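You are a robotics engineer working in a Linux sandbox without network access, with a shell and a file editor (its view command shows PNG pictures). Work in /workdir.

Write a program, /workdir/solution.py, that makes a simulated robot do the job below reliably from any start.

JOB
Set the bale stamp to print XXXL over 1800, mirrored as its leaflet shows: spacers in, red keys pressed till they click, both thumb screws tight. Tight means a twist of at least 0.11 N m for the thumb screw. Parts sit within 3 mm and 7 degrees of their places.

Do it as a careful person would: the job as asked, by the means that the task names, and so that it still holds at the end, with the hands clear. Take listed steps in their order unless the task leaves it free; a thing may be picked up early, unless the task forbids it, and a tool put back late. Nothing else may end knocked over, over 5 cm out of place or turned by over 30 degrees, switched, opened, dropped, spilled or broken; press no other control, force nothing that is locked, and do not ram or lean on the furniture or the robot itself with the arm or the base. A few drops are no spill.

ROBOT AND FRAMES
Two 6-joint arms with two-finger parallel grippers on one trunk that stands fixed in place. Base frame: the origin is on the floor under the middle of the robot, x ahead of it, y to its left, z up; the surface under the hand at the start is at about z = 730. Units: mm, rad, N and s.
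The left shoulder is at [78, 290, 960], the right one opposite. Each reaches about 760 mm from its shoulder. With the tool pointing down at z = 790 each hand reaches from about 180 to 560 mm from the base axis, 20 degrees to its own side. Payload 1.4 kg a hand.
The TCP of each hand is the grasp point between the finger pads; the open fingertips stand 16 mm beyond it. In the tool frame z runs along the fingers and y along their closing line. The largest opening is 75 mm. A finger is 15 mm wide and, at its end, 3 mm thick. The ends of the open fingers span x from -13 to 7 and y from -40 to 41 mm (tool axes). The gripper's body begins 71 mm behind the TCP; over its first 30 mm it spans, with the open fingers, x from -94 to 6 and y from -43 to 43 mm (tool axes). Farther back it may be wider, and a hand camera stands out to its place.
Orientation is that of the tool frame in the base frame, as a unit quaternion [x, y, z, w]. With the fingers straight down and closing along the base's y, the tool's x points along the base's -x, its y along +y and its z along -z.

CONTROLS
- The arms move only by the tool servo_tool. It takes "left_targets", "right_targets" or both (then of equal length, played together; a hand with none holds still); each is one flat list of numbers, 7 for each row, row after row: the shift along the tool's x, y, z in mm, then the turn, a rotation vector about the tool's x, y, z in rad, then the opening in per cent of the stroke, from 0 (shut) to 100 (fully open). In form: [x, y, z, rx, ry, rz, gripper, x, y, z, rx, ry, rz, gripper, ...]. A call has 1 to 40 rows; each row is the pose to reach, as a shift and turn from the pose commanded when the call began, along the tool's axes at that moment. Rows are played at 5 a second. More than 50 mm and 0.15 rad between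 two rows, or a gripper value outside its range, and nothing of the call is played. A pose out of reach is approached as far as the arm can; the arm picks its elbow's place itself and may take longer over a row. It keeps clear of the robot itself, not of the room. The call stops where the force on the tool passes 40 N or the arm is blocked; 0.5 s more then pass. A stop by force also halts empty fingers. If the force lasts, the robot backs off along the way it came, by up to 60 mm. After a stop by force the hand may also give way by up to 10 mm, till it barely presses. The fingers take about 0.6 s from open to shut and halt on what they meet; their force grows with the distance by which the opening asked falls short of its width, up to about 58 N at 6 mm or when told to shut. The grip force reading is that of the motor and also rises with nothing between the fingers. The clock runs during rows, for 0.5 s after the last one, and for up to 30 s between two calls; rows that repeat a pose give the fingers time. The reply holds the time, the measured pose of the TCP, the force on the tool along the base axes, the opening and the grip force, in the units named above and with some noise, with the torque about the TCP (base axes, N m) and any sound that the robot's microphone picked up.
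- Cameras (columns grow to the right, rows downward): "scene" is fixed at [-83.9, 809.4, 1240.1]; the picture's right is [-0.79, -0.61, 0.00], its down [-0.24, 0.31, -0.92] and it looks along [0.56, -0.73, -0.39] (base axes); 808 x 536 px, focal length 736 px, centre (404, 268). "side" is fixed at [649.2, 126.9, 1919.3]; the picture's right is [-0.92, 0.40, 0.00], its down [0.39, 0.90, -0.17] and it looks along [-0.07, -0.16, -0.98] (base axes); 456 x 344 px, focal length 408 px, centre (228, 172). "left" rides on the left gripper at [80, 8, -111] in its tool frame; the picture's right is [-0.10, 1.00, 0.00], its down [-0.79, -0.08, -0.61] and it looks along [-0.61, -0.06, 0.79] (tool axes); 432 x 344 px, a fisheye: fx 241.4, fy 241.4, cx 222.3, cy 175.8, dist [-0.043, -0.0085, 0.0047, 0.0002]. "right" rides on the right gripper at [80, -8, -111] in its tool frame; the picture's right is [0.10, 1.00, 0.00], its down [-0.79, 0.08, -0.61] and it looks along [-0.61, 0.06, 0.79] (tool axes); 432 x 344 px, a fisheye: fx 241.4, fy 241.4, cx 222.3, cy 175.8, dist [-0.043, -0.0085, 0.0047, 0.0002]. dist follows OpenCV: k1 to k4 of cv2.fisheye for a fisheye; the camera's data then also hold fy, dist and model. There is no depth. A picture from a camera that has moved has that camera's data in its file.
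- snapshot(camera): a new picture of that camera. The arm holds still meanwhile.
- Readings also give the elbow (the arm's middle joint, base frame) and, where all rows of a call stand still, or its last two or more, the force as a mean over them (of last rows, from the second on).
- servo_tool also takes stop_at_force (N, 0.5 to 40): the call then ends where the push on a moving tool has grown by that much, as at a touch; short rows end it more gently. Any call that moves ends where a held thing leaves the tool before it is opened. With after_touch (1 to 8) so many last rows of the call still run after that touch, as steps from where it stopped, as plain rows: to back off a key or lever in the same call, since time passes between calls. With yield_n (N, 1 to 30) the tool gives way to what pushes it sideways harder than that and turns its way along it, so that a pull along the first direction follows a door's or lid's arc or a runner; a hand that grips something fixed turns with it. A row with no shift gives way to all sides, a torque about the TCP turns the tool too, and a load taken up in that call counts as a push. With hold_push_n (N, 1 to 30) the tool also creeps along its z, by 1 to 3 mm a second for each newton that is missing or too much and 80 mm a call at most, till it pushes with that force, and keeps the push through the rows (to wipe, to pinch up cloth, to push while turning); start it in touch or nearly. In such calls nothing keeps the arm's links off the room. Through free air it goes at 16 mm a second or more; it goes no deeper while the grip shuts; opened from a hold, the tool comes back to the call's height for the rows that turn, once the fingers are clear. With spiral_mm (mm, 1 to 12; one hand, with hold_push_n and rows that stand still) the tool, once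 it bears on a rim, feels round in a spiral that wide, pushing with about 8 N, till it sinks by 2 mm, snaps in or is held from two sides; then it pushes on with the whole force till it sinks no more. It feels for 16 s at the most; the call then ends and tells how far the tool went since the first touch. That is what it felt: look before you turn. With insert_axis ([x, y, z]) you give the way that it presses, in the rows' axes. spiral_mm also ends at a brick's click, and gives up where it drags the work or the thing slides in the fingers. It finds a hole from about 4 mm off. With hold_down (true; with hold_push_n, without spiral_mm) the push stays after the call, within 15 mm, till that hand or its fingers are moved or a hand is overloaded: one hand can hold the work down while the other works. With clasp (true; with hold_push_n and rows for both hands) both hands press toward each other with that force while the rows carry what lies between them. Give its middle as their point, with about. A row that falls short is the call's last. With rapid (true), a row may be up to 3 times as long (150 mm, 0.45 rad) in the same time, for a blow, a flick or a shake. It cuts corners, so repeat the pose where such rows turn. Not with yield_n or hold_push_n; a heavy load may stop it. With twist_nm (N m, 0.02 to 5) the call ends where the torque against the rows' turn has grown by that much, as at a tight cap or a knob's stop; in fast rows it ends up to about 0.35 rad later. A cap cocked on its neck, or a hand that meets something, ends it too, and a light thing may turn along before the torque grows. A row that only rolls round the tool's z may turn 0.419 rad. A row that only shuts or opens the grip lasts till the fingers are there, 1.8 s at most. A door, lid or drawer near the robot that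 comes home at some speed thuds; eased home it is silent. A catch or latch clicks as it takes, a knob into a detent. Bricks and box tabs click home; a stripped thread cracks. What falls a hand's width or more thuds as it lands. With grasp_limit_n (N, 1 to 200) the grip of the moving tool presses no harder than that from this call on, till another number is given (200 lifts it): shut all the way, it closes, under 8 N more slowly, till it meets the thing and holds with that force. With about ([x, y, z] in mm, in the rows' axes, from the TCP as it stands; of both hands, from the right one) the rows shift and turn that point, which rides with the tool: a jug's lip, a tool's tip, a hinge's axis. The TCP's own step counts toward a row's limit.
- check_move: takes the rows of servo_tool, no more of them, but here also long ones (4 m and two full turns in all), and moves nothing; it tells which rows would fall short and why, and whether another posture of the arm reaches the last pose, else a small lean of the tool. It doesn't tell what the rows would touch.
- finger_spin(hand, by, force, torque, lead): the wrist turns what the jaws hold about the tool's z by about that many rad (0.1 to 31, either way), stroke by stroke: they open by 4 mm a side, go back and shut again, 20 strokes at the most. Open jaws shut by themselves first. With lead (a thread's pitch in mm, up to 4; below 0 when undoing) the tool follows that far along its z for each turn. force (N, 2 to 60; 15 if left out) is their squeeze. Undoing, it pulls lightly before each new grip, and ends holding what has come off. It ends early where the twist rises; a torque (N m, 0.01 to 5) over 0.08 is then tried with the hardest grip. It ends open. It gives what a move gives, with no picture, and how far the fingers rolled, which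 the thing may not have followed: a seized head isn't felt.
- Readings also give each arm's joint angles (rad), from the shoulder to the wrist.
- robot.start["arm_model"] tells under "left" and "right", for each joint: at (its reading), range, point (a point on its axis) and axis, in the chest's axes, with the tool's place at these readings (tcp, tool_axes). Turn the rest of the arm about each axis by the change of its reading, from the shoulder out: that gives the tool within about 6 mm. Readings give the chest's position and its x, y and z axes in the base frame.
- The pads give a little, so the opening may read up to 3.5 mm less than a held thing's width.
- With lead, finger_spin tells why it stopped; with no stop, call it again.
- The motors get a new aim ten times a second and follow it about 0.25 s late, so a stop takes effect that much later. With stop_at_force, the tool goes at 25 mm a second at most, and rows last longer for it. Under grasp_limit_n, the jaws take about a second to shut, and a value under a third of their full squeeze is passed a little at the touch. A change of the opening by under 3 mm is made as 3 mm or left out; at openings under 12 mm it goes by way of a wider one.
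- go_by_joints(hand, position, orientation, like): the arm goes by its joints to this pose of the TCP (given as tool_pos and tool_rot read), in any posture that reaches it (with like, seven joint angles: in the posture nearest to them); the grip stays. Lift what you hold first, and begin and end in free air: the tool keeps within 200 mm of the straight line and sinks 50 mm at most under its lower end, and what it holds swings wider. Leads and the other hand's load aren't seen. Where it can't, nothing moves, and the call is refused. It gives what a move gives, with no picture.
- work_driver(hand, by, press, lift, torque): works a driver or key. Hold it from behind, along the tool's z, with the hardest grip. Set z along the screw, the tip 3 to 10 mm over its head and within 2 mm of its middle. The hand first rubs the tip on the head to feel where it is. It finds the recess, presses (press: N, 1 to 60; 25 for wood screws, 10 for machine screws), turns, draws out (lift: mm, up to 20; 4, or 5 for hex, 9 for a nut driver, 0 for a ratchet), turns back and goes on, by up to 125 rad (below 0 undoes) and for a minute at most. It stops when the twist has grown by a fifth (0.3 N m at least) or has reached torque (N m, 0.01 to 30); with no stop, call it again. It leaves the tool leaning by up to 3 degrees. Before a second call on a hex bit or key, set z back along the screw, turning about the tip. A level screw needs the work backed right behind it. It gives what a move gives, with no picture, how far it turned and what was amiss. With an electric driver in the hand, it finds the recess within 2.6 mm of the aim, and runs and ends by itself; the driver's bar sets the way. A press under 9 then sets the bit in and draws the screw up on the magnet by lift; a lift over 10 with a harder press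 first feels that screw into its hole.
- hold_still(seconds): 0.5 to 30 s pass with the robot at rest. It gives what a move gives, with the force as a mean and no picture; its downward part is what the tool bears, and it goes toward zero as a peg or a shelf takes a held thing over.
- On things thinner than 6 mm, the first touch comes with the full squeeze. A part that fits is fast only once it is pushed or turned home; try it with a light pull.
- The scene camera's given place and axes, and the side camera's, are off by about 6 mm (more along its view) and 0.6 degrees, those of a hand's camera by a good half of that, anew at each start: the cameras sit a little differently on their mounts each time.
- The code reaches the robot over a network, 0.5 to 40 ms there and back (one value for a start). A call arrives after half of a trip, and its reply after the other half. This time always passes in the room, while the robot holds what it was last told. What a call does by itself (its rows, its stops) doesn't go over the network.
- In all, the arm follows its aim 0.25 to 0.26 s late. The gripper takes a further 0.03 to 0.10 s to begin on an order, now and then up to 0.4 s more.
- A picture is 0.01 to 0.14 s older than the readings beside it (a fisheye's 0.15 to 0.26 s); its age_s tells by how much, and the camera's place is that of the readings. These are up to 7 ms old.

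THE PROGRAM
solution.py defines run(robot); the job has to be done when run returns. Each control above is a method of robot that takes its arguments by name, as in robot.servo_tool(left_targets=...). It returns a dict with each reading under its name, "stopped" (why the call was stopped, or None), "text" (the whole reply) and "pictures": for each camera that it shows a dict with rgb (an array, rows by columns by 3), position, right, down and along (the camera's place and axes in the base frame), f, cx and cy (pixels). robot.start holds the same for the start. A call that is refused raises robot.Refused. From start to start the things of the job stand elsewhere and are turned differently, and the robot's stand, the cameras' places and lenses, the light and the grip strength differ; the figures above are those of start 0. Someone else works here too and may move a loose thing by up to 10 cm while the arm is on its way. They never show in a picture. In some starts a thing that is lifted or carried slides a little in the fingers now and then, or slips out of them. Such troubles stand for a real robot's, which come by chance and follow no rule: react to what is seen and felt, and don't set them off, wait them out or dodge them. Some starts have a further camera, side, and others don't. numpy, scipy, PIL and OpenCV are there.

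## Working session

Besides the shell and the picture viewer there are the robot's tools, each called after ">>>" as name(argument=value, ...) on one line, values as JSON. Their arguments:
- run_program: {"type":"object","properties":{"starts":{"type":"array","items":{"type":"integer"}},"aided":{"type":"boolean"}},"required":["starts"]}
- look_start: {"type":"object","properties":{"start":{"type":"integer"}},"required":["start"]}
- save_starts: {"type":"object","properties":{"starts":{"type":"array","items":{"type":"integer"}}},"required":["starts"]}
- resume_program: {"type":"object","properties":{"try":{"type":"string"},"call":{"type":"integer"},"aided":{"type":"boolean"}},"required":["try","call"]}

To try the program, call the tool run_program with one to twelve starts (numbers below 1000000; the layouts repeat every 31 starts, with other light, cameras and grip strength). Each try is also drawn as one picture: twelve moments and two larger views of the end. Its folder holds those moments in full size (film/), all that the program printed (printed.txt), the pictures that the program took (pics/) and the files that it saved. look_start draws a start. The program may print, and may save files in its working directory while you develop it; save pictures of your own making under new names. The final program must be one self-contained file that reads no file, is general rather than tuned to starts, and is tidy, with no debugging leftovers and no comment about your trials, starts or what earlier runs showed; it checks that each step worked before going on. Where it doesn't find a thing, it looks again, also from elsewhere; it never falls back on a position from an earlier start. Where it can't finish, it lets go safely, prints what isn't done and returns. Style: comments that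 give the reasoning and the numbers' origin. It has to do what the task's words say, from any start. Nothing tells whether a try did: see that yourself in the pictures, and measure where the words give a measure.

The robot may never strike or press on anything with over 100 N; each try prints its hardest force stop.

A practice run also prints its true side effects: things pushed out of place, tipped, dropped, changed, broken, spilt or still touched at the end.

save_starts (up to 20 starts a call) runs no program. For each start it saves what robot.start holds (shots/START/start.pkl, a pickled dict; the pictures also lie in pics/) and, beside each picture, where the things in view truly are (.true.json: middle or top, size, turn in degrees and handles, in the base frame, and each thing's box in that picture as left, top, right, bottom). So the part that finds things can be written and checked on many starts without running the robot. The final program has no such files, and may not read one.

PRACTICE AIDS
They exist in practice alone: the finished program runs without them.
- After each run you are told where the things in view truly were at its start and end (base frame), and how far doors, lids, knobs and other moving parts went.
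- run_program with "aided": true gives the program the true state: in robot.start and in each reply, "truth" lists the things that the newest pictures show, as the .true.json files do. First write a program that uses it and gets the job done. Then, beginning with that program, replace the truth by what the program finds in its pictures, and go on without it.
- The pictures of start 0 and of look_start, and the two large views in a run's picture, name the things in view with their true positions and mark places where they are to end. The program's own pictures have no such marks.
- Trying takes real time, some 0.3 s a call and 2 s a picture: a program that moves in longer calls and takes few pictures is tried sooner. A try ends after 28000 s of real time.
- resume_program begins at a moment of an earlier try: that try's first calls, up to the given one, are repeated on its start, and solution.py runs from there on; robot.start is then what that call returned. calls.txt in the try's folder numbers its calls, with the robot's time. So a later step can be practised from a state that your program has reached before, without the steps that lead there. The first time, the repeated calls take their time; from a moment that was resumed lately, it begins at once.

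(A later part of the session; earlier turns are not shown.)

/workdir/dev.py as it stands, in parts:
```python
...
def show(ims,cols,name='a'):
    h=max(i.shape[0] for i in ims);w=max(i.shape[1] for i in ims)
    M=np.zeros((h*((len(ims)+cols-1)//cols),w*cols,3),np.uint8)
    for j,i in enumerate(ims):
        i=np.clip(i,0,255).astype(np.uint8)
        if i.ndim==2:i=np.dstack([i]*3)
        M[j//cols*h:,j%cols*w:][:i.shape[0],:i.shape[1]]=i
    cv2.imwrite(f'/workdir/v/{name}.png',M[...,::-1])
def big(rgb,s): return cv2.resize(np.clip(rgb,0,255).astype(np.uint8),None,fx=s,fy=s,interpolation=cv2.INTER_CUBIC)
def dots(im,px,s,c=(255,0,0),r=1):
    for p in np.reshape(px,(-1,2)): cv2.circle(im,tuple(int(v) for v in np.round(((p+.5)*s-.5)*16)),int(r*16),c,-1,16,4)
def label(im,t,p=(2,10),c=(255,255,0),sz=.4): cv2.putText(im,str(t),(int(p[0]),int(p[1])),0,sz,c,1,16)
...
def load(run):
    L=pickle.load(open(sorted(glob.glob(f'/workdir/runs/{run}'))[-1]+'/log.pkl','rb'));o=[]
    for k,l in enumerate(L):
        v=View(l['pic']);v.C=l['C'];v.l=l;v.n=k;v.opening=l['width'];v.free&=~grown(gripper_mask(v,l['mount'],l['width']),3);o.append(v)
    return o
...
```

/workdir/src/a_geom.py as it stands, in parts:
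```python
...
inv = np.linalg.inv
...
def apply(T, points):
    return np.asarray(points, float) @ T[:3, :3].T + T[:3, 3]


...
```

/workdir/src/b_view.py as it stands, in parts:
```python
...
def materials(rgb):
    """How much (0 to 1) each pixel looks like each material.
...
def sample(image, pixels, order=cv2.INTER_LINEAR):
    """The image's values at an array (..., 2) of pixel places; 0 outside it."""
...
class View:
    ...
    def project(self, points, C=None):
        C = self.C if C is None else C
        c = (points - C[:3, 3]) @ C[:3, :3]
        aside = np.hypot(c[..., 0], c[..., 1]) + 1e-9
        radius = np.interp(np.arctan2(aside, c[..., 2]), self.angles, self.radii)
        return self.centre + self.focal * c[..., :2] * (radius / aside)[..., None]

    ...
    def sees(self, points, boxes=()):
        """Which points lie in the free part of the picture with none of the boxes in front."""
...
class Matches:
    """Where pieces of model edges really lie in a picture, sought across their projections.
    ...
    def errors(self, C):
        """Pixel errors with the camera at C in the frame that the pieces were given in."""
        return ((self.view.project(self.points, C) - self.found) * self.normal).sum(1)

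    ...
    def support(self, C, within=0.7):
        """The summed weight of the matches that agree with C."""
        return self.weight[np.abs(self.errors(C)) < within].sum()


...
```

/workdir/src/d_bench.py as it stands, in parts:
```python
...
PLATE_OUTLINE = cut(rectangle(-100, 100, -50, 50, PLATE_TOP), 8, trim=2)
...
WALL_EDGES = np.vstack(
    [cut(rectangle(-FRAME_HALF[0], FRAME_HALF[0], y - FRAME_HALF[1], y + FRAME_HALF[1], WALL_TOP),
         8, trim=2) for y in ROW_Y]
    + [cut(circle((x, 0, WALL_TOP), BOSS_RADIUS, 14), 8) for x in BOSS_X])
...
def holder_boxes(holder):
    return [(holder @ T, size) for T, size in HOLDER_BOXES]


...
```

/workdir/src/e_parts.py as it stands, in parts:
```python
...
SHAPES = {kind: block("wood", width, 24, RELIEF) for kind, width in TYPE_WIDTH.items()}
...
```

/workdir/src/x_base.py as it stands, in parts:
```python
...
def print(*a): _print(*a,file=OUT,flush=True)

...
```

```bash
cd /workdir && grep -v ' tour ' runs/014_start30/out.txt | cut -c1-170 | head -150
```

```text
  look 12 l study [ 0.42 -1.55  1.44] 0.76 0.75 [-0.81 60.23  0.08] 
  look 13 l study [0.48 0.39 0.83] 0.84 0.87 [-0.69 59.38  0.03] 
  look 14 l study [0.26 0.26 1.21] 0.77 0.83 [-0.74 60.02  0.12] 
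  look 15 l study [0.69 0.03 0.68] 0.88 0.71 [-0.6  59.43 -0.11] 
ring [0.06 0.06 0.11 0.05]
  look 16 l study [ 1.44 -0.76  0.11] 0.78 0.38 [-0.6  59.43 -0.11] 
  look 17 l study [1.48 0.97 0.5 ] 0.86 0.83 [-0.71 59.47  0.15] 
  look 18 l study [ 0.54 -0.21  0.41] 0.78 0.00 [-0.71 59.47  0.15] 
  look 19 l study [0.33 0.91 0.56] 0.90 0.00 [-0.71 59.47  0.15] 
  look 20 l study [0.04 0.36 0.12] 0.72 0.78 [-1.49 59.54 -0.05] 
  look 21 l study [1.31 0.34 0.24] 0.82 0.00 [-1.49 59.54 -0.05] 
ring [ 0.04  0.    0.08 -0.01  0.11  0.09]
survey 0(-186,-56)0.76 X(133,-98)0.67 M(-64,-50)0.70 X(53,-86)0.70 8(72,-131)0.65 L(-162,60)0.71 7(-126,-115)0.67 X(-269,103)0.68 1(-171,18)0.68 key(-28,-29)0.72 0(-311,-
drag [ 110.   -110.      0.      0.      0.     -0.35] ['X', 'X']
transfer X [133.04 -97.71  12.  ] [0. 0. 1.] left 1.16 False tilt 0 [ -70. -100.   12.] [0. 0. 1.]
  look 22 l take [-2.01 -0.11  0.67] 0.79 0.00 [-1.49 59.54 -0.05] 
refit [ 0.32 -0.18  0.    0.    0.   -0.01] 0.69
  shut l 180.0 at [132.26 -96.77  23.34] F [-1.5, 1.1, 1.9] M [0.03, 0.0, 0.02] w 19.0
  look 23 l put_down [-0.01  0.19  0.66] 0.85 0.62 [-0.42 59.52  0.16] 
  down l 190.3 at [-68.91 -98.74  24.52] F [-0.4, 0.3, 0.7] M [0.03, 0.01, 0.0] w 19.0
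  look 24 l put_down [-0.08  0.19  0.31] 0.85 0.71 [-0.41 58.91 -0.06] 
put [-1.02  0.2   0.    0.    0.   -0.01] 0.71
drag [ 110.   -110.      0.      0.      0.     -0.35] ['X']
transfer X [ 53.2  -86.49  12.  ] [0. 0. 1.] left 1.14 False tilt 0 [-105.  -75.   12.] [ 0. -0.  1.]
  look 25 l take [-1.53  0.2   0.02] 0.83 0.81 [-0.66 59.3  -0.12] 
refit [ 0.12 -0.26  0.    0.    0.    0.04] 0.70
  shut l 207.3 at [ 52.68 -86.06  24.06] F [0.6, -0.2, 5.3] M [0.07, -0.02, 0.04] w 19.0
  look 26 l put_down [0.29 0.46 0.97] 0.83 0.72 [-0.64 59.28  0.  ] 
  down l 217.5 at [-104.1  -75.    24.8] F [-1.3, -0.1, 0.8] M [-0.01, 0.0, -0.01] w 19.0
  look 27 l put_down [0.21 0.24 0.67] 0.83 0.72 [-0.54 59.13 -0.09] 
put [-0.25 -0.58  0.    0.    0.   -0.01] 0.71
drag [ 110.   -110.      0.      0.      0.     -0.35] []
  look 28 l drag [-0.22 -1.8  -0.46] 0.80 0.69 [-0.95 60.36 -0.14] 
  shut l 233.5 at [14.99 31.63 28.76] F [0.0, 0.0, 3.2] M [0.15, 0.26, -0.01] w 39.6
  dragged l 249.9 at [111.43 -68.87  29.78] F [5.7, 1.1, 0.8] M [0.19, 0.17, -0.16] w 39.6
  look 29 l drag [-0.09 -0.34  0.33] 0.72 0.84 [103.42 -34.5  -20.84] STALE
survey 0(-186,-56)0.76 X(-71,-100)0.71 M(-64,-50)0.70 X(-105,-76)0.71 8(72,-131)0.65 L(-162,60)0.71 7(-126,-115)0.67 X(-269,103)0.68 1(-171,18)0.68 key(-28,-29)0.72 0(-31
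drag [0. 0. 0. 0. 0. 0.] []
transfer X [-70.74 -99.92  12.  ] [0. 0. 1.] left 0.23 True tilt -12 [155.03 -25.15  20.  ] [0. 0. 1.]
  look 42 l take [-0.93 -0.06  0.55] 0.78 0.85 [103.2  -34.78 -20.69] 
refit [-0.64 -0.07  0.   -0.   -0.    0.03] 0.69
  shut l 364.5 at [-74.27 -98.32  28.13] F [-2.0, 0.2, 1.9] M [0.0, -0.02, -0.04] w 21.0
  look 43 l set_block [-2.71 -1.02 -0.13] 0.80 0.83 [103.21 -34.74 -20.55] 
  in [-0.81 -0.01  2.1 ] l 373.0 at [148.44 -22.1   40.73] F [-0.4, 0.2, 1.0] M [0.03, 0.03, -0.01] w 21.0
  slid l 374.7 at [153.86 -23.78  37.54] F [-0.5, 0.6, 0.4] M [-0.02, 0.01, 0.03] w 21.0
own [ 1.92  0.06  1.41  0.   -0.   -0.  ]
  look 44 l set_block [-2.86 -0.54 -0.33] 0.73 0.87 [103.28 -34.57 -20.7 ] 
seated X [0.54 0.1  0.   0.   0.   0.01] 0.68
transfer X [-105.02  -76.26   12.  ] [0. 0. 1.] left 0.24 True tilt -12 [136.56 -17.22  20.  ] [0. 0. 1.]
  look 45 l take [-0.05  0.72  0.54] 0.81 0.86 [103.08 -34.66 -20.67] 
refit [-0.59 -0.02  0.   -0.   -0.    0.01] 0.71
  shut l 390.4 at [-107.44  -72.56   29.62] F [-1.9, 0.1, 2.1] M [0.06, -0.01, 0.05] w 21.0
  look 46 l set_block [-2.18 -0.81  0.38] 0.76 0.81 [103.06 -34.61 -20.62] 
  in [-0.26 -0.42  0.08] l 398.9 at [129.57 -15.19  40.19] F [-0.9, 0.2, 0.9] M [0.05, 0.03, 0.0] w 21.0
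  slid l 400.6 at [134.67 -16.69  38.58] F [-2.0, 1.3, 0.2] M [0.02, 0.03, 0.01] w 21.0
own [ 2.22 -0.06  0.97  0.   -0.   -0.  ]
  look 47 l set_block [-2.67 -0.95 -0.23] 0.75 0.88 [103.06 -34.6  -20.72] 
seated X [-0.44  0.4   0.    0.    0.   -0.  ] 0.64
transfer X [-268.96  102.73   12.  ] [0. 0. 1.] left 0.52 True tilt -25 [117.65 -10.18  20.  ] [0. 0. 1.]
  look 48 l take [ 2.03 -4.58 -0.83] 0.84 0.00 [103.06 -34.6  -20.72] 
refit [0.65 0.1  0.   0.   0.   0.  ] 0.71
  shut l 422.4 at [-263.03  103.33   28.37] F [-3.0, 0.7, 0.4] M [0.0, 0.02, -0.02] w 21.0
  look 49 l set_block [-1.81 -1.01  1.2 ] 0.73 0.82 [102.98 -34.57 -20.63] 
  in [0.09 0.44 1.46] l 437.1 at [110.04  -6.84  40.33] F [-0.2, 1.1, 1.4] M [0.02, 0.04, 0.04] w 21.0
  slid l 438.9 at [113.46  -8.87  38.7 ] F [-2.5, 1.1, 0.2] M [0.01, -0.02, -0.03] w 21.0
own [ 0.88 -0.25  2.34  0.   -0.   -0.  ]
  look 50 l set_block [-2.61 -0.73  0.69] 0.75 0.86 [102.9  -34.55 -20.67] 
seated X [-1.35 -0.16  0.    0.    0.    0.01] 0.63
transfer L [-161.77   59.51   12.  ] [0. 0. 1.] left 0.43 True tilt 12 [99.69 -3.41 20.  ] [0. 0. 1.]
  look 51 l take [ 0.14 -0.7   0.39] 0.81 0.00 [102.9  -34.55 -20.67] 
refit [ 0.08 -0.22  0.    0.    0.    0.06] 0.67
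  shut l 454.8 at [-160.92   58.66   29.84] F [-0.5, 1.0, 3.3] M [0.03, -0.01, 0.02] w 21.1
  look 52 l set_block [-2.51 -1.02 -0.62] 0.83 0.83 [103.59 -34.59 -20.78] 
  in [0.12 0.04 2.13] l 463.7 at [98.66 -2.69 42.47] F [-0.2, -0.6, 1.3] M [0.0, 0.01, 0.03] w 21.1
  slid l 465.4 at [103.53  -5.3   39.22] F [-2.1, 2.9, 0.4] M [0.01, 0.04, 0.02] w 21.0
own [ 2.64 -0.71  1.38 -0.   -0.   -0.  ]
  look 53 l set_block [-1.53 -2.35 -0.92] 0.86 0.86 [103.46 -34.54 -20.75] 
seated L [0.1  0.1  0.   0.   0.   0.02] 0.68
transfer 1 [-170.82   17.65   12.  ] [0. 0. 1.] left 0.22 True tilt 0 [137.96 -77.55  20.  ] [0. 0. 1.]
  look 54 l take [ 0.5  -1.17 -0.12] 0.83 0.00 [103.46 -34.54 -20.75] 
refit [-0.   -0.39  0.    0.    0.    0.  ] 0.70
  shut l 480.8 at [-171.89   18.31   28.56] F [-0.3, -0.4, 1.6] M [0.03, 0.01, 0.01] w 21.0
  look 55 l set_block [-0.74  0.56  0.7 ] 0.71 0.81 [103.49 -34.48 -20.84] 
  in [ 0.64 -0.72 -0.29] l 490.1 at [134.43 -76.69  38.76] F [-1.6, 0.5, -0.7] M [0.03, 0.01, 0.02] w 21.0
  slid l 491.8 at [137.53 -77.73  37.87] F [-1.5, 1.5, 0.2] M [0.03, -0.02, -0.03] w 21.0
own [ 1.13 -0.33  1.32 -0.   -0.   -0.  ]
  look 56 l set_block [-0.44  0.56  0.08] 0.78 0.83 [103.41 -34.49 -20.82] 
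seated 1 [ 0.2  -0.06  0.    0.    0.   -0.02] 0.66
transfer 8 [  71.9  -130.64   12.  ] [0. 0. 1.] left 0.11 True tilt 0 [121.5  -71.32  20.  ] [0. 0. 1.]
  look 57 l take [1.34 0.56 0.21] 0.69 0.88 [103.18 -34.77 -20.75] 
refit [ 1.1  -0.38  0.    0.    0.    0.  ] 0.69
  shut l 510.8 at [  74.63 -131.51   27.2 ] F [-1.4, 0.8, 0.8] M [0.01, -0.02, 0.01] w 21.0
  look 58 l set_block [1.34 0.32 0.89] 0.69 0.81 [103.19 -34.49 -20.8 ] 
  in [0.48 0.21 0.89] l 518.6 at [120.42 -70.6   38.59] F [-0.3, -0.9, 2.5] M [0.0, -0.01, 0.01] w 21.0
  slid l 520.4 at [123.05 -72.1   38.67] F [-1.7, 2.5, 3.6] M [-0.02, -0.03, -0.01] w 21.0
own [ 0.33 -0.18  3.48 -0.    0.    0.  ]
  look 59 l set_block [0.15 1.16 0.39] 0.74 0.83 [103.09 -34.53 -20.83] 
seated 8 [-3.02  1.18  0.    0.    0.   -0.  ] 0.66
transfer 0 [-186.16  -55.87   12.  ] [0. 0. 1.] left 0.11 True tilt 0 [101.54 -63.9   20.  ] [0. 0. 1.]
  look 60 l take [-0.06  0.77  0.79] 0.78 0.82 [102.47 -34.6  -20.6 ] 
refit [-0.28  0.04  0.    0.    0.   -0.03] 0.60
  shut l 538.4 at [-186.83  -54.61   28.32] F [-0.6, 0.2, 0.8] M [0.02, 0.01, -0.02] w 21.0
  look 61 l set_block [ 0.51 -0.07  0.21] 0.69 0.80 [103.28 -34.57 -20.81] 
  in [ 0.19 -0.85  0.59] l 549.3 at [100.33 -64.18  39.4 ] F [0.0, 0.5, 1.8] M [-0.01, -0.01, -0.01] w 21.0
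  slid l 551.0 at [102.71 -64.55  39.05] F [-1.0, 2.9, 2.2] M [-0.03, -0.01, -0.04] w 21.0
own [-0.25 -0.23  2.74 -0.    0.01  0.  ]
  look 62 l set_block [0.24 0.89 0.56] 0.71 0.87 [103.39 -34.54 -20.8 ] 
seated 0 [ 0.95 -0.21  0.    0.    0.   -0.  ] 0.61
transfer 0 [-311.4   -98.04   12.  ] [0. 0. 1.] left 0.11 True tilt 0 [ 81.29 -56.09  20.  ] [0. 0. 1.]
  look 63 l take [ 1.02 -0.07 -0.05] 0.74 0.00 [103.39 -34.54 -20.8 ] 
refit [-0.36 -0.03  0.    0.    0.    0.  ] 0.54
  shut l 569.3 at [-310.98  -96.54   26.98] F [1.4, -0.5, 2.2] M [0.05, 0.03, 0.07] w 21.0
  look 64 l set_block [0.11 0.28 0.07] 0.75 0.88 [103.42 -34.55 -20.74] 
  in [-0.35  0.49 -0.5 ] l 580.9 at [ 78.71 -54.77  36.98] F [-1.2, 0.7, 0.9] M [0.05, 0.0, 0.03] w 21.0
  slid l 582.7 at [ 82.25 -56.05  36.69] F [0.9, 0.3, 1.1] M [-0.06, 0.03, 0.01] w 21.0
own [ 0.26  0.41  1.7   0.    0.   -0.01]
  look 65 l set_block [-0.38 -0.08  0.48] 0.83 0.89 [103.33 -34.6  -20.75] 
seated 0 [ 2.97 -0.89  0.    0.    0.    0.  ] 0.62
transfer spacer [283.34  78.96  10.5 ] [0. 0. 1.] right 0.31 True tilt 25 [84.26  2.56 18.5 ] [0. 0. 1.]
  look 66 r take [-0.6   0.1   0.58] 0.83 0.65 [104.19 -34.67 -20.59] 
refit [-1.52 -0.6   0.    0.    0.    0.06] 0.58
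TROUBLE the fingers came down on something
survey M(-64,-50)0.70 7(-126,-115)0.67 key(-28,-29)0.72 key(27,-156)0.70 stand(245,20)0.74 spacer(-62,140)0.57 spacer(282,78)0.53 stand(245,101)0.72 screw(282,-13)0.65 sc
TROUBLE no loose X was found
survey M(-64,-50)0.70 7(-126,-115)0.67 key(-28,-29)0.72 key(27,-156)0.70 stand(245,20)0.74 spacer(-62,140)0.57 spacer(282,78)0.53 stand(245,101)0.72 screw(282,-13)0.65 sc
TROUBLE no loose X was found
survey M(-64,-50)0.70 7(-126,-115)0.67 key(-28,-29)0.72 key(27,-156)0.70 stand(245,20)0.74 spacer(-62,140)0.57 spacer(282,78)0.53 stand(245,101)0.72 screw(282,-13)0.65 sc
TROUBLE no loose X was found
survey M(-64,-50)0.70 7(-126,-115)0.67 key(-28,-29)0.72 key(27,-156)0.70 stand(245,20)0.74 spacer(-62,140)0.57 spacer(282,78)0.53 stand(245,101)0.72 screw(282,-13)0.65 sc
TROUBLE no loose X was found
survey M(-64,-50)0.70 7(-126,-115)0.67 key(-28,-29)0.72 key(27,-156)0.70 stand(245,20)0.74 spacer(-62,140)0.57 spacer(282,78)0.53 stand(245,101)0.72 screw(282,-13)0.65 sc
TROUBLE no loose X was found
undone [0, 1, 2, 3, 4, 5, 6, 7, 8, 9, 10, 11, 12, 13]
```

```bash
cd /workdir && grep -v ' tour \| study ' runs/014_start20/out.txt | cut -c1-170 | head -60; echo; grep -v ' tour \| study ' runs/014_start12/out.txt | cut -c1-150 | grep -B7 TROUBLE | head -60;  grep -v ' tour \| study ' runs/014_start2/out.txt | cut -c1-150 | grep -m1 -B8 TROUBLE
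```

```text
ring [ 0.03 -0.13 -0.01  0.12  0.19  0.03]
ring [0.21 0.03 0.09]
survey M(-65,-50)0.67 spacer(-11,-84)0.61 X(-140,35)0.69 0(-219,-69)0.70 0(-141,117)0.79 7(-127,-115)0.67 X(-213,102)0.66 X(-287,33)0.67 L(-199,-175)0.75 8(196,-138)0.69 
drag [-30.   -40.     0.     0.     0.    -0.09] ['X']
transfer X [-139.84   35.38   12.  ] [0. 0. 1.] left 1.11 False tilt 0 [-105.  -75.   12.] [ 0. -0.  1.]
  look 21 l take [-0.71 -0.19  0.16] 0.77 0.81 [-0.25 60.18  0.04] 
refit [0.09 0.07 0.   0.   0.   0.03] 0.72
  shut l 193.8 at [-140.17   36.88   24.89] F [1.3, -1.4, 3.9] M [0.05, -0.01, 0.02] w 18.9
  look 22 l put_down [0.58 0.31 0.63] 0.77 0.83 [-0.66 59.97  0.13] 
  down l 205.2 at [-104.6   -74.5    25.78] F [-1.2, 1.3, 1.5] M [0.02, 0.02, -0.01] w 18.9
  look 23 l put_down [1.11 0.43 0.9 ] 0.73 0.81 [-0.71 60.13  0.22] 
put [ 0.83 -0.26  0.    0.   -0.    0.03] 0.72
drag [-10.   -30.     0.     0.     0.     0.17] []
  look 24 r drag [-0.41  0.04 -0.28] 0.79 0.89 [-0.43 60.27 -0.07] 
  shut r 226.3 at [18.88 32.5  29.94] F [-1.0, 0.6, 2.6] M [-0.02, -0.07, -0.07] w 39.5
  dragged r 230.0 at [13.92 15.23 30.46] F [5.2, -0.7, 0.2] M [0.11, 0.25, -0.2] w 39.5
  look 25 r drag [ 0.12 -0.14  0.29] 0.83 0.84 [-7.03 43.92  8.91] 
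transfer X [-104.77  -75.1    12.  ] [-0.  0.  1.] right 0.18 True tilt 12 [33.09 78.55 20.  ] [0. 0. 1.]
  look 26 r take [-0.86  1.86  1.97] 0.81 0.88 [-6.87 43.27  8.95] 
refit [-0.29  0.11  0.   -0.    0.   -0.05] 0.62
  shut r 249.3 at [-106.1   -75.82   29.23] F [-0.9, -2.2, 1.1] M [-0.01, 0.0, -0.01] w 21.0
  look 27 r set_block [-0.48 -0.26 -0.08] 0.80 0.84 [-6.86 43.76  9.  ] 
  in [-0.96 -0.31  3.82] r 259.2 at [29.84 77.77 43.54] F [-0.3, 0.6, 3.3] M [-0.02, -0.06, -0.04] w 21.0
TROUBLE the X did not go into its channel
  look 28 r put_down [0.72 0.55 0.63] 0.75 0.77 [-7.44 43.79  8.81] STALE
  down r 273.1 at [138.09  25.06  29.44] F [0.2, 0.0, 0.6] M [0.0, -0.02, 0.02] w 21.0
  look 29 r put_down [0.72 0.31 0.28] 0.75 0.81 [-7.5  43.9   8.77] STALE
put [ 2.55  1.41  0.    0.    0.   -0.01] 0.68
survey M(-65,-50)0.67 spacer(-11,-84)0.61 X(141,27)0.68 0(-219,-69)0.70 0(-141,117)0.79 7(-127,-115)0.67 X(-213,102)0.66 X(-287,33)0.67 L(-199,-175)0.75 8(196,-138)0.69 k
transfer X [141.15  26.57  12.  ] [0. 0. 1.] right 0.13 True tilt 0 [33.21 77.62 20.  ] [0. 0. 1.]
  look 42 r take [-0.5  -0.03  0.08] 0.80 0.76 [-6.88 44.02  8.86] 
refit [-0.52  0.21  0.    0.    0.   -0.03] 0.68
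  shut r 385.1 at [139.46  27.16  28.79] F [-0.8, 0.6, 4.1] M [0.04, 0.06, -0.01] w 21.0
  look 43 r set_block [1.04 0.49 0.15] 0.78 0.81 [-7.44 43.65  8.86] 
  in [ 0.98  0.23 -0.03] r 399.2 at [31.76 78.17 39.25] F [-0.1, 0.3, 0.2] M [-0.04, -0.02, 0.0] w 21.0
  slid r 400.9 at [34.34 79.58 40.54] F [-2.8, -0.5, -0.3] M [0.01, -0.03, -0.04] w 21.0
own [0.64 1.15 3.76 0.   0.01 0.  ]
  look 44 r set_block [ 0.77 -0.26 -0.47] 0.75 0.86 [-7.42 43.65  8.88] 
seated X [-0.03  0.3   0.    0.    0.    0.03] 0.66
transfer X [-287.33   33.41   12.  ] [0. 0. 1.] left 1.13 False tilt 0 [-140.  -25.   12.] [0. 0. 1.]
  look 45 l take [0.11 0.67 1.  ] 0.79 0.78 [-7.87 43.21  8.67] 
refit [ 0.82 -0.22  0.    0.    0.   -0.01] 0.68
  shut l 421.4 at [-287.05   33.9    24.23] F [-1.2, 0.4, 2.1] M [0.02, -0.02, -0.02] w 18.9
  look 46 l put_down [0.12 0.11 0.52] 0.79 0.88 [-6.85 43.57  8.97] 
  down l 429.2 at [-140.91  -25.38   25.62] F [-0.3, -1.3, 0.4] M [0.04, 0.01, 0.01] w 18.9
  look 47 l put_down [ 0.19 -0.05  0.44] 0.80 0.89 [-6.89 43.6   8.99] 
put [-0.19  0.58  0.    0.   -0.    0.03] 0.65
transfer X [-140.68  -25.56   12.  ] [0. 0. 1.] right 0.17 True tilt -12 [13.43 75.16 20.  ] [0. 0. 1.]
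  look 48 r take [ 1.17 -0.12  0.05] 0.85 0.44 [-6.53 42.47  8.4 ] 
refit [ 0.43 -0.01  0.   -0.    0.   -0.04] 0.68
  shut r 451.0 at [-138.45  -22.64   28.54] F [0.1, -0.7, 0.6] M [0.0, 0.02, 0.0] w 21.0
  look 49 r set_block [1.97 0.46 0.07] 0.68 0.83 [-6.98 43.51  8.81] 
  in [-0.81 -0.05  3.96] r 458.8 at [12.67 74.96 43.  ] F [0.1, -0.2, 1.1] M [0.02, 0.06, 0.01] w 21.0
TROUBLE the X did not go into its channel
  look 50 r put_down [0.76 0.62 0.47] 0.79 0.90 [-6.88 43.66  8.99] STALE
  down r 467.0 at [ 37.04 -48.31  29.42] F [-0.2, -0.4, 0.4] M [-0.02, 0.03, -0.01] w 21.0
  look 51 r put_down [ 0.93 -0.02  0.14] 0.81 0.89 [-6.97 43.69  9.03] STALE
put [-0.72  0.17  0.   -0.    0.   -0.  ] 0.68
survey M(-65,-50)0.67 spacer(-11,-84)0.61 0(-219,-69)0.70 0(-141,117)0.79 7(-127,-115)0.67 X(-213,102)0.66 X(33,-49)0.68 L(-199,-175)0.75 8(196,-138)0.69 key(124,-72)0.74
transfer X [ 33.35 -48.9   12.  ] [ 0. -0.  1.] right 0.14 True tilt 0 [33.27 77.69 20.  ] [0. 0. 1.]

  dragged l 283.4 at [25.63 22.51 28.5 ] F [4.9, 0.4, 2.1] M [-0.12, 0.3, 0.25] w 39.8
  look 36 l drag [0.78 0.59 0.39] 0.65 0.84 [ 3.06 54.25 -3.48] 
transfer X [-235.2    30.78   12.  ] [0. 0. 1.] left 0.14 True tilt 0 [49.67 79.47 20.  ] [0. 0. 1.]
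  look 37 l take [0.05 0.23 0.03] 0.81 0.80 [ 2.63 53.84 -3.42] 
refit [0.76 0.03 0.   0.   0.   0.01] 0.66
  shut l 300.9 at [-234.05   32.03   27.94] F [-1.3, 0.4, 4.3] M [0.0, 0.01, 0.02] w 20.8
  look 38 l set_block [ 0.19  0.1  -0.07] 0.76 0.37 [ 2.63 53.84 -3.42] 
TROUBLE the holder is not where it was
--
refit [1.26 0.17 0.   0.   0.   0.  ] 0.70
  shut l 467.0 at [-300.36  -75.99   28.85] F [-0.5, -1.0, -0.8] M [0.01, 0.05, 0.03] w 21.0
  look 57 l set_block [1.69 0.61 1.24] 0.72 0.41 [ 2.87 54.82 -3.59] 
  in [0.92 0.19 1.32] l 476.9 at [28.98 81.48 40.66] F [-0.1, 0.3, 0.6] M [0.03, 0.02, 0.02] w 21.0
  slid l 478.7 at [30.53 80.4  38.44] F [-2.7, 1.9, 2.4] M [-0.01, 0.03, -0.02] w 21.0
own [-0.6  -0.77  1.6  -0.    0.01 -0.  ]
  look 58 l set_block [-0.41 -0.37  0.04] 0.76 0.33 [ 2.87 54.82 -3.59] 
TROUBLE the holder is not where it was
survey M(-64,-49)0.69 0(28,-51)0.67 spacer(-27,-64)0.62 0(-274,-13)0.75 spacer(-44,-114)0.62 L(-27,144)0.65 1(-174,92)0.66 8(19,-111)0.61 7(-126,-115)
transfer X [ -68.6 -156.6   12. ] [0. 0. 1.] left 0.42 True tilt -25 [49.49 78.78 20.  ] [0. 0. 1.]
  look 71 l take [0.63 1.14 0.08] 0.62 0.78 [ 3.16 53.83 -3.03] 
refit [0.36 0.31 0.   0.   0.   0.05] 0.70
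  shut l 597.6 at [ -66.94 -155.25   28.91] F [0.5, -0.4, 2.6] M [-0.01, -0.02, 0.02] w 21.0
  look 72 l set_block [-0.63  0.91  0.97] 0.70 0.78 [ 3.2  54.25 -3.23] 
  in [ 3.89 -0.53 18.66] l 609.4 at [48.96 79.4  58.07] F [-3.7, 12.3, 22.8] M [0.43, -0.07, 0.07] w 21.0
TROUBLE the X did not go into its channel
--
survey M(-64,-49)0.69 0(28,-51)0.67 spacer(-27,-64)0.62 0(-274,-13)0.75 spacer(-44,-114)0.62 L(-27,144)0.65 1(-174,92)0.66 8(19,-111)0.61 7(-126,-115)
transfer X [139.05   0.67  12.  ] [0. 0. 1.] left 0.14 True tilt 0 [50.01 79.07 20.  ] [0. 0. 1.]
  look 87 l take [-0.3  -1.23 -0.24] 0.78 0.65 [ 3.34 54.05 -3.28] 
refit [-0.01 -0.17  0.    0.   -0.   -0.05] 0.66
  shut l 743.1 at [139.41   0.64  29.4 ] F [-1.2, 0.6, 3.1] M [0.03, 0.03, -0.01] w 21.0
  look 88 l set_block [-0.21 -0.06 -0.93] 0.72 0.44 [ 3.38 54.34 -3.46] 
  in [-3.01 -2.3  15.76] l 751.7 at [44.04 77.45 55.66] F [-1.3, -1.4, 24.4] M [-0.27, 0.28, 0.03] w 20.8
TROUBLE the X did not go into its channel
--
  down l 762.8 at [139.62   1.08  31.34] F [-0.4, 1.2, 0.9] M [0.03, 0.0, 0.01] w 20.8
  look 90 l put_down [-0.79  0.09 -1.38] 0.69 0.89 [ 3.83 53.89 -3.49] STALE
put [ 0.53 -0.33  0.    0.   -0.    0.01] 0.60
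survey M(-64,-49)0.69 0(28,-51)0.67 spacer(-27,-64)0.62 0(-274,-13)0.75 spacer(-44,-114)0.62 L(-27,144)0.65 1(-174,92)0.66 8(19,-111)0.61 7(-126,-115)
transfer X [140.17   0.7   12.  ] [-0. -0.  1.] left 0.13 True tilt 0 [49.74 78.85 20.  ] [0. 0. 1.]
  look 103 l take [-0.53  0.35 -0.42] 0.76 0.89 [ 3.77 53.96 -3.46] 
refit [-0.13  0.17  0.    0.   -0.    0.02] 0.62
TROUBLE the fingers came down on something
survey M(-64,-49)0.69 0(28,-51)0.67 spacer(-27,-64)0.62 0(-274,-13)0.75 spacer(-44,-114)0.62 L(-27,144)0.65 1(-174,92)0.66 8(19,-111)0.61 7(-126,-115)
transfer X [140.04   0.87  12.  ] [-0. -0.  1.] left 0.14 True tilt 0 [49.88 79.15 20.  ] [0. 0. 1.]
  look 116 l take [-0.61  0.48  0.68] 0.76 0.89 [ 3.91 53.99 -3.49] 
refit [ 0.06 -0.01  0.    0.   -0.    0.01] 0.61
  shut l 990.0 at [140.07   1.38  29.3 ] F [-2.1, 1.2, 3.3] M [0.02, -0.02, 0.02] w 21.0
  look 117 l set_block [ 0.87 -0.13  0.29] 0.74 0.40 [ 3.91 53.99 -3.49] 
  in [-0.89 -0.64 16.07] l 1001.0 at [47.15 78.71 55.87] F [-2.1, -1.9, 26.4] M [-0.28, 0.27, -0.02] w 21.0
TROUBLE the X did not go into its channel
  look 33 l set_block [-1.86  0.08 -0.27] 0.79 0.83 [ 61.44 -18.62 -19.93] 
seated X [-2.64  0.6   0.    0.    0.    0.  ] 0.67
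transfer L [ 162.1 -164.5   12. ] [0. 0. 1.] left 0.20 True tilt 0 [57.82 12.48 20.  ] [0. 0. 1.]
  look 34 l take [-0.15 -0.02 -0.42] 0.64 0.88 [ 60.99 -18.83 -19.86] 
refit [0.52 0.57 0.   0.   0.   0.05] 0.70
  shut l 323.0 at [ 163.89 -162.78   28.79] F [-2.4, 2.9, 2.3] M [0.01, -0.06, 0.03] w 20.8
  look 35 l set_block [-1.42  0.15  0.52] 0.72 0.81 [ 61.61 -18.59 -20.03] 
  in [ 0.52 -4.2   6.32] l 333.9 at [54.15  9.92 45.61] F [0.9, 1.5, 12.1] M [0.17, 0.12, 0.0] w 20.8
TROUBLE the L did not go into its channel
```

```bash
cd /workdir && cat > ov.py <<'E'
from dev import *
# ov.py run cols scale crop idx... : views with the believed holder and parts drawn in
run=sys.argv[1];V=load(run);cols=int(sys.argv[2]);s=float(sys.argv[3]);x0,y0,x1,y1=eval(sys.argv[4]);o=[]
for k in sys.argv[5:]:
    v=V[int(k)];l=v.l;im=big(l['pic']['rgb'][y0:y1,x0:x1]*1.15,s);label(im,k+' '+l['tag'])
    P=lambda p:v.project(p)-[x0,y0]
    if l['H'] is not None: dots(im,P(apply(l['H'],np.vstack([PLATE_OUTLINE,WALL_EDGES]).mean(1))),s,(255,255,0),.7)
    for kind,T,seat in l['parts']: dots(im,P(apply(T,SHAPES[kind].corners)),s,(0,255,0),1)
    if l['held']: dots(im,P(apply(l['tool']@l['held'][1],SHAPES[l['held'][0]].corners)),s,(255,0,255),1)
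    o.append(im)
show(o,cols)
E
python ov.py 014_start12 2 1.7 0,0,432,344 38 57 58 88; cp v/a.png v/b.png; python ov.py 014_start30 2 1.7 0,0,432,344 29 59 65 66
```

```text
(no output)
```

View /workdir/v/b.png

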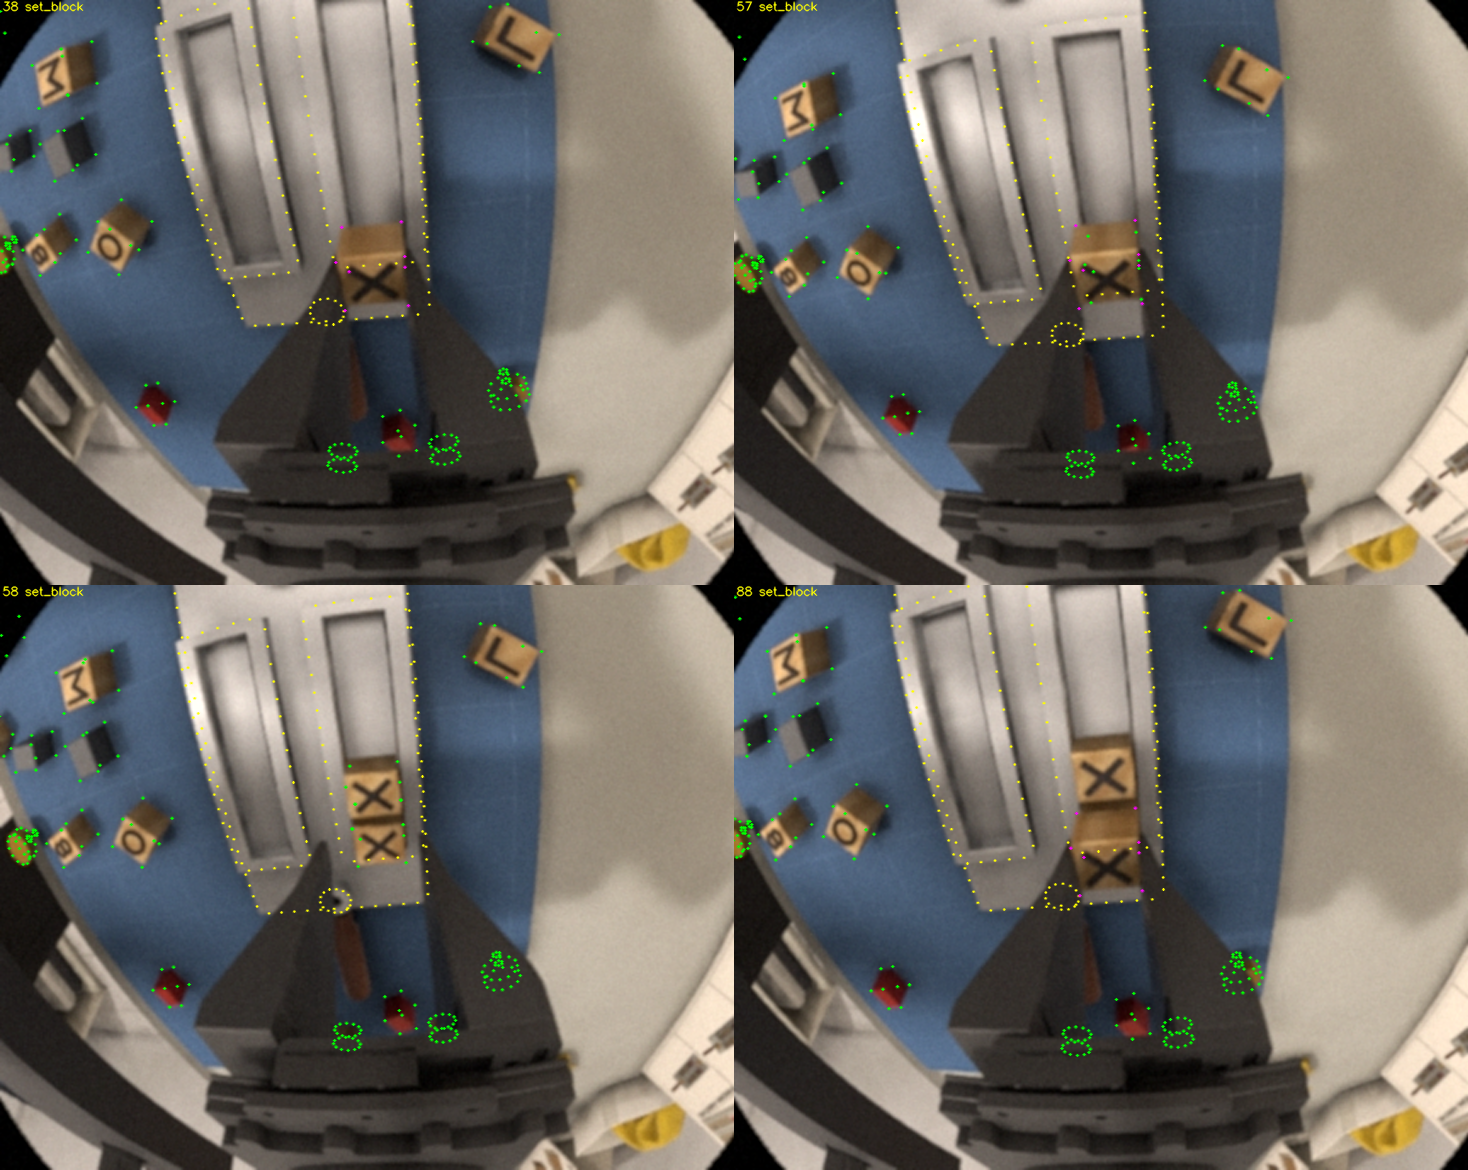

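View /workdir/v/a.png

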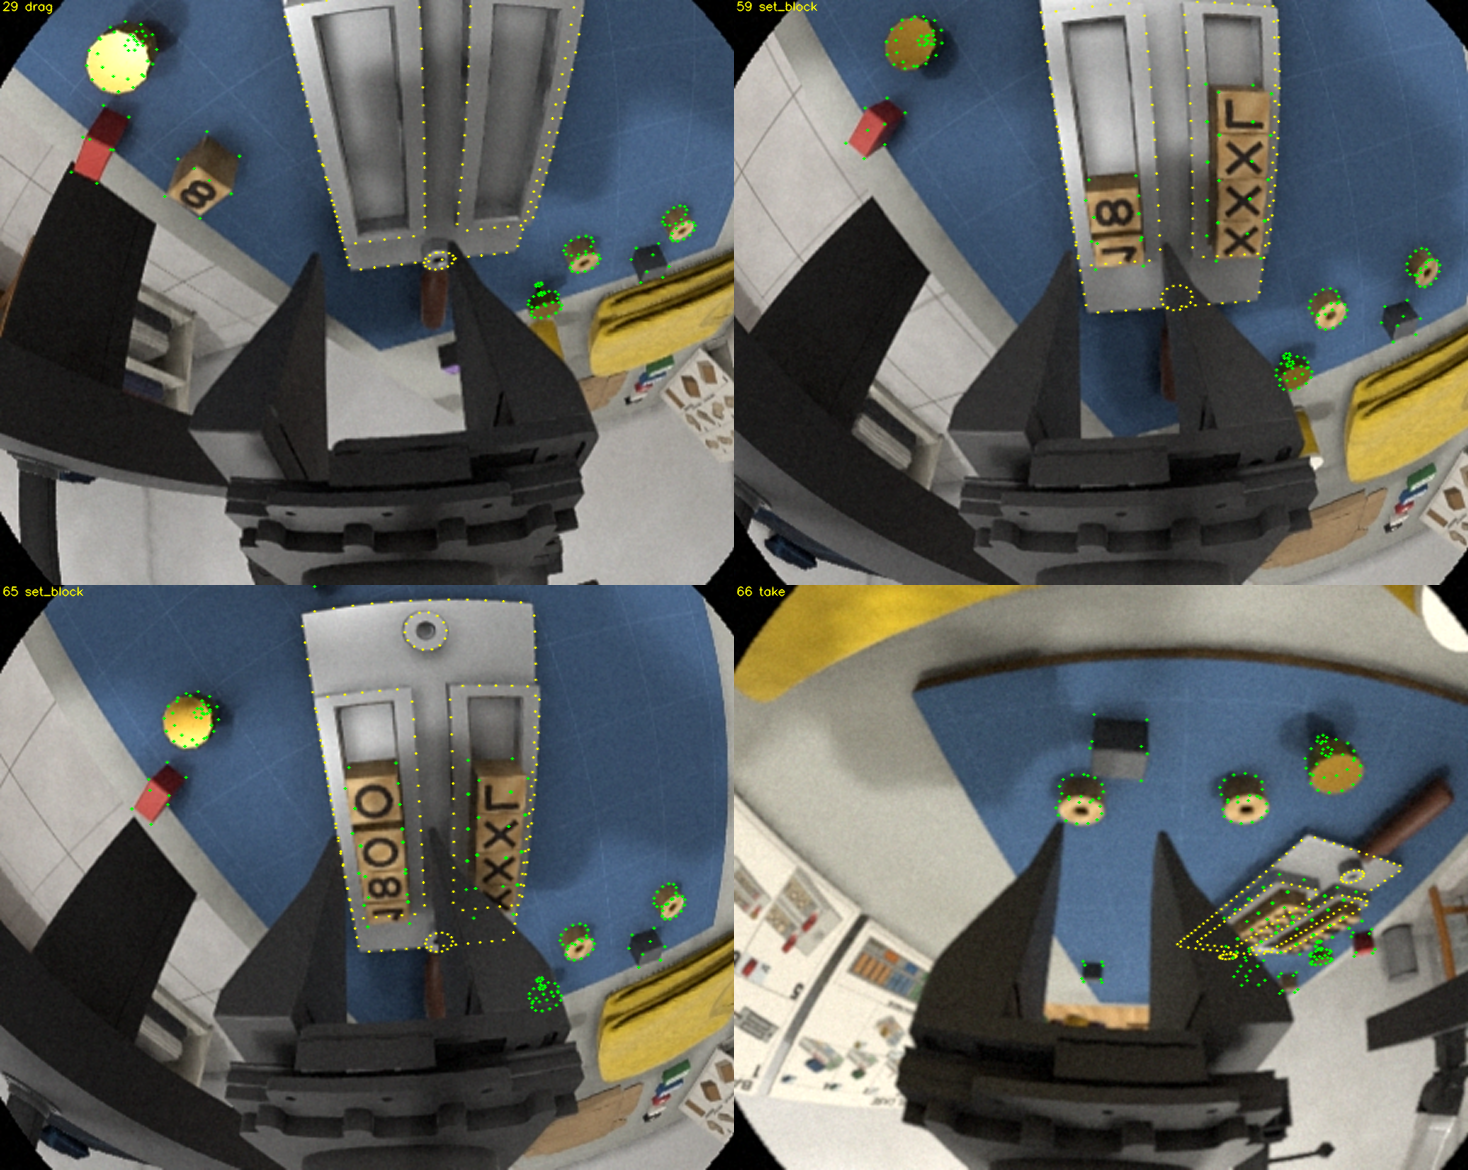

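```bash
cd /workdir && cat > t1.py <<'E'
from dev import *
V=load('014_start12')
o=[]
for k in (38,57):
    v=V[k];H=v.l['H'];C=inv(H)@v.C;boxes=holder_boxes(H)
    im=big(v.rgb[0:220,80:280]*1.1,4)
    for pieces,c in((PLATE_OUTLINE,(255,0,0)),(WALL_EDGES,(0,255,0))):
        P=pieces[v.sees(apply(H,pieces),boxes).all(1)]
        m=Matches(v,C,P,v.rgb[...,0],'inside',3,14,.4)
        print(k,m.sought,len(m.weight),m.support(C));
        if c[0]: print(np.c_[m.points[:,:2],m.errors(C),m.weight].T.round(1))
        dots(im,m.found-[80,0],4,c,1.5);dots(im,v.project(P.mean(1),C)-[80,0],4,(255,255,0),1)
    o.append(im)
show(o,2)
V=load('014_start30');v=V[29]
for kind,T,seat in v.l['parts']:
    s=SHAPES[kind];ins=apply(T,s.corners[:24]*.6)
    if v.sees(ins).all(): print(kind,T[:2,3],sample(v.materials[s.material],v.project(ins)).mean().round(2),sample(v.rgb,v.project(ins)).mean(0))
E
python t1.py
```

```text
38 22 22 19.0
[[ 78.4  86.2  94.1 100.  100.  100.  100.   70.6  62.7  54.9  47.   39.2  31.4  23.5  15.7   7.8   0.   -7.8 -15.7 -23.5 -31.4 -39.2]
 [-50.  -50.  -50.  -44.  -36.   20.   28.   50.   50.   50.   50.   50.   50.   50.   50.   50.   50.   50.   50.   50.   50.   50. ]
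 [ -0.8  -0.5  -0.7   0.3   0.3   0.5   0.5   0.7  -0.4  -0.4   0.2   0.3  -0.3  -0.7  -0.5   0.1  -0.2  -0.4  -0.   -0.2  -0.1   0. ]
 [  1.    1.    1.    1.    1.    1.    1.    0.9   1.    1.    1.    1.    1.    1.    1.    1.    1.    1.    1.    1.    1.    1. ]]
38 65 63 19.05339
57 23 23 9.81889
[[-86.2 -78.4 -70.6  78.4  86.2  94.1 100.  100.   47.   39.2  31.4  23.5  15.7   7.8   0.   -7.8 -15.7 -23.5 -31.4 -39.2 -47.  -54.9 -62.7]
 [-50.  -50.  -50.  -50.  -50.  -50.   20.   28.   50.   50.   50.   50.   50.   50.   50.   50.   50.   50.   50.   50.   50.   50.   50. ]
 [ -0.6  -0.6  -0.6  -0.3  -0.2  -0.2  -0.2  -0.2   0.1  -1.1  -0.9  -0.5  -1.7  -1.8  -1.3  -1.5  -1.8  -1.2  -1.3  -1.6  -1.6  -1.7  -1.3]
 [  1.    1.    1.    1.    1.    1.    1.    1.    0.8   1.    1.    1.    1.    1.    1.    1.    1.    1.    1.    1.    1.    1.    1. ]]
57 70 63 45.219738
8 [  71.9  -130.64] 0.98 [131.42 114.44  81.9 ]
key [  26.97 -155.54] 1.0 [160.07  68.78  63.62]
stand [244.67  20.47] 0.99 [131.29 114.19  78.76]
spacer [283.34  78.96] 1.0 [57.55 63.48 67.34]
stand [245.26 101.22] 1.0 [153.91 135.09  94.06]
screw [281.97 -13.46] 0.82 [67.23 60.09 26.8 ]
screw [   6.21 -110.77] 0.19 [266.19 278.58 191.47]
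```

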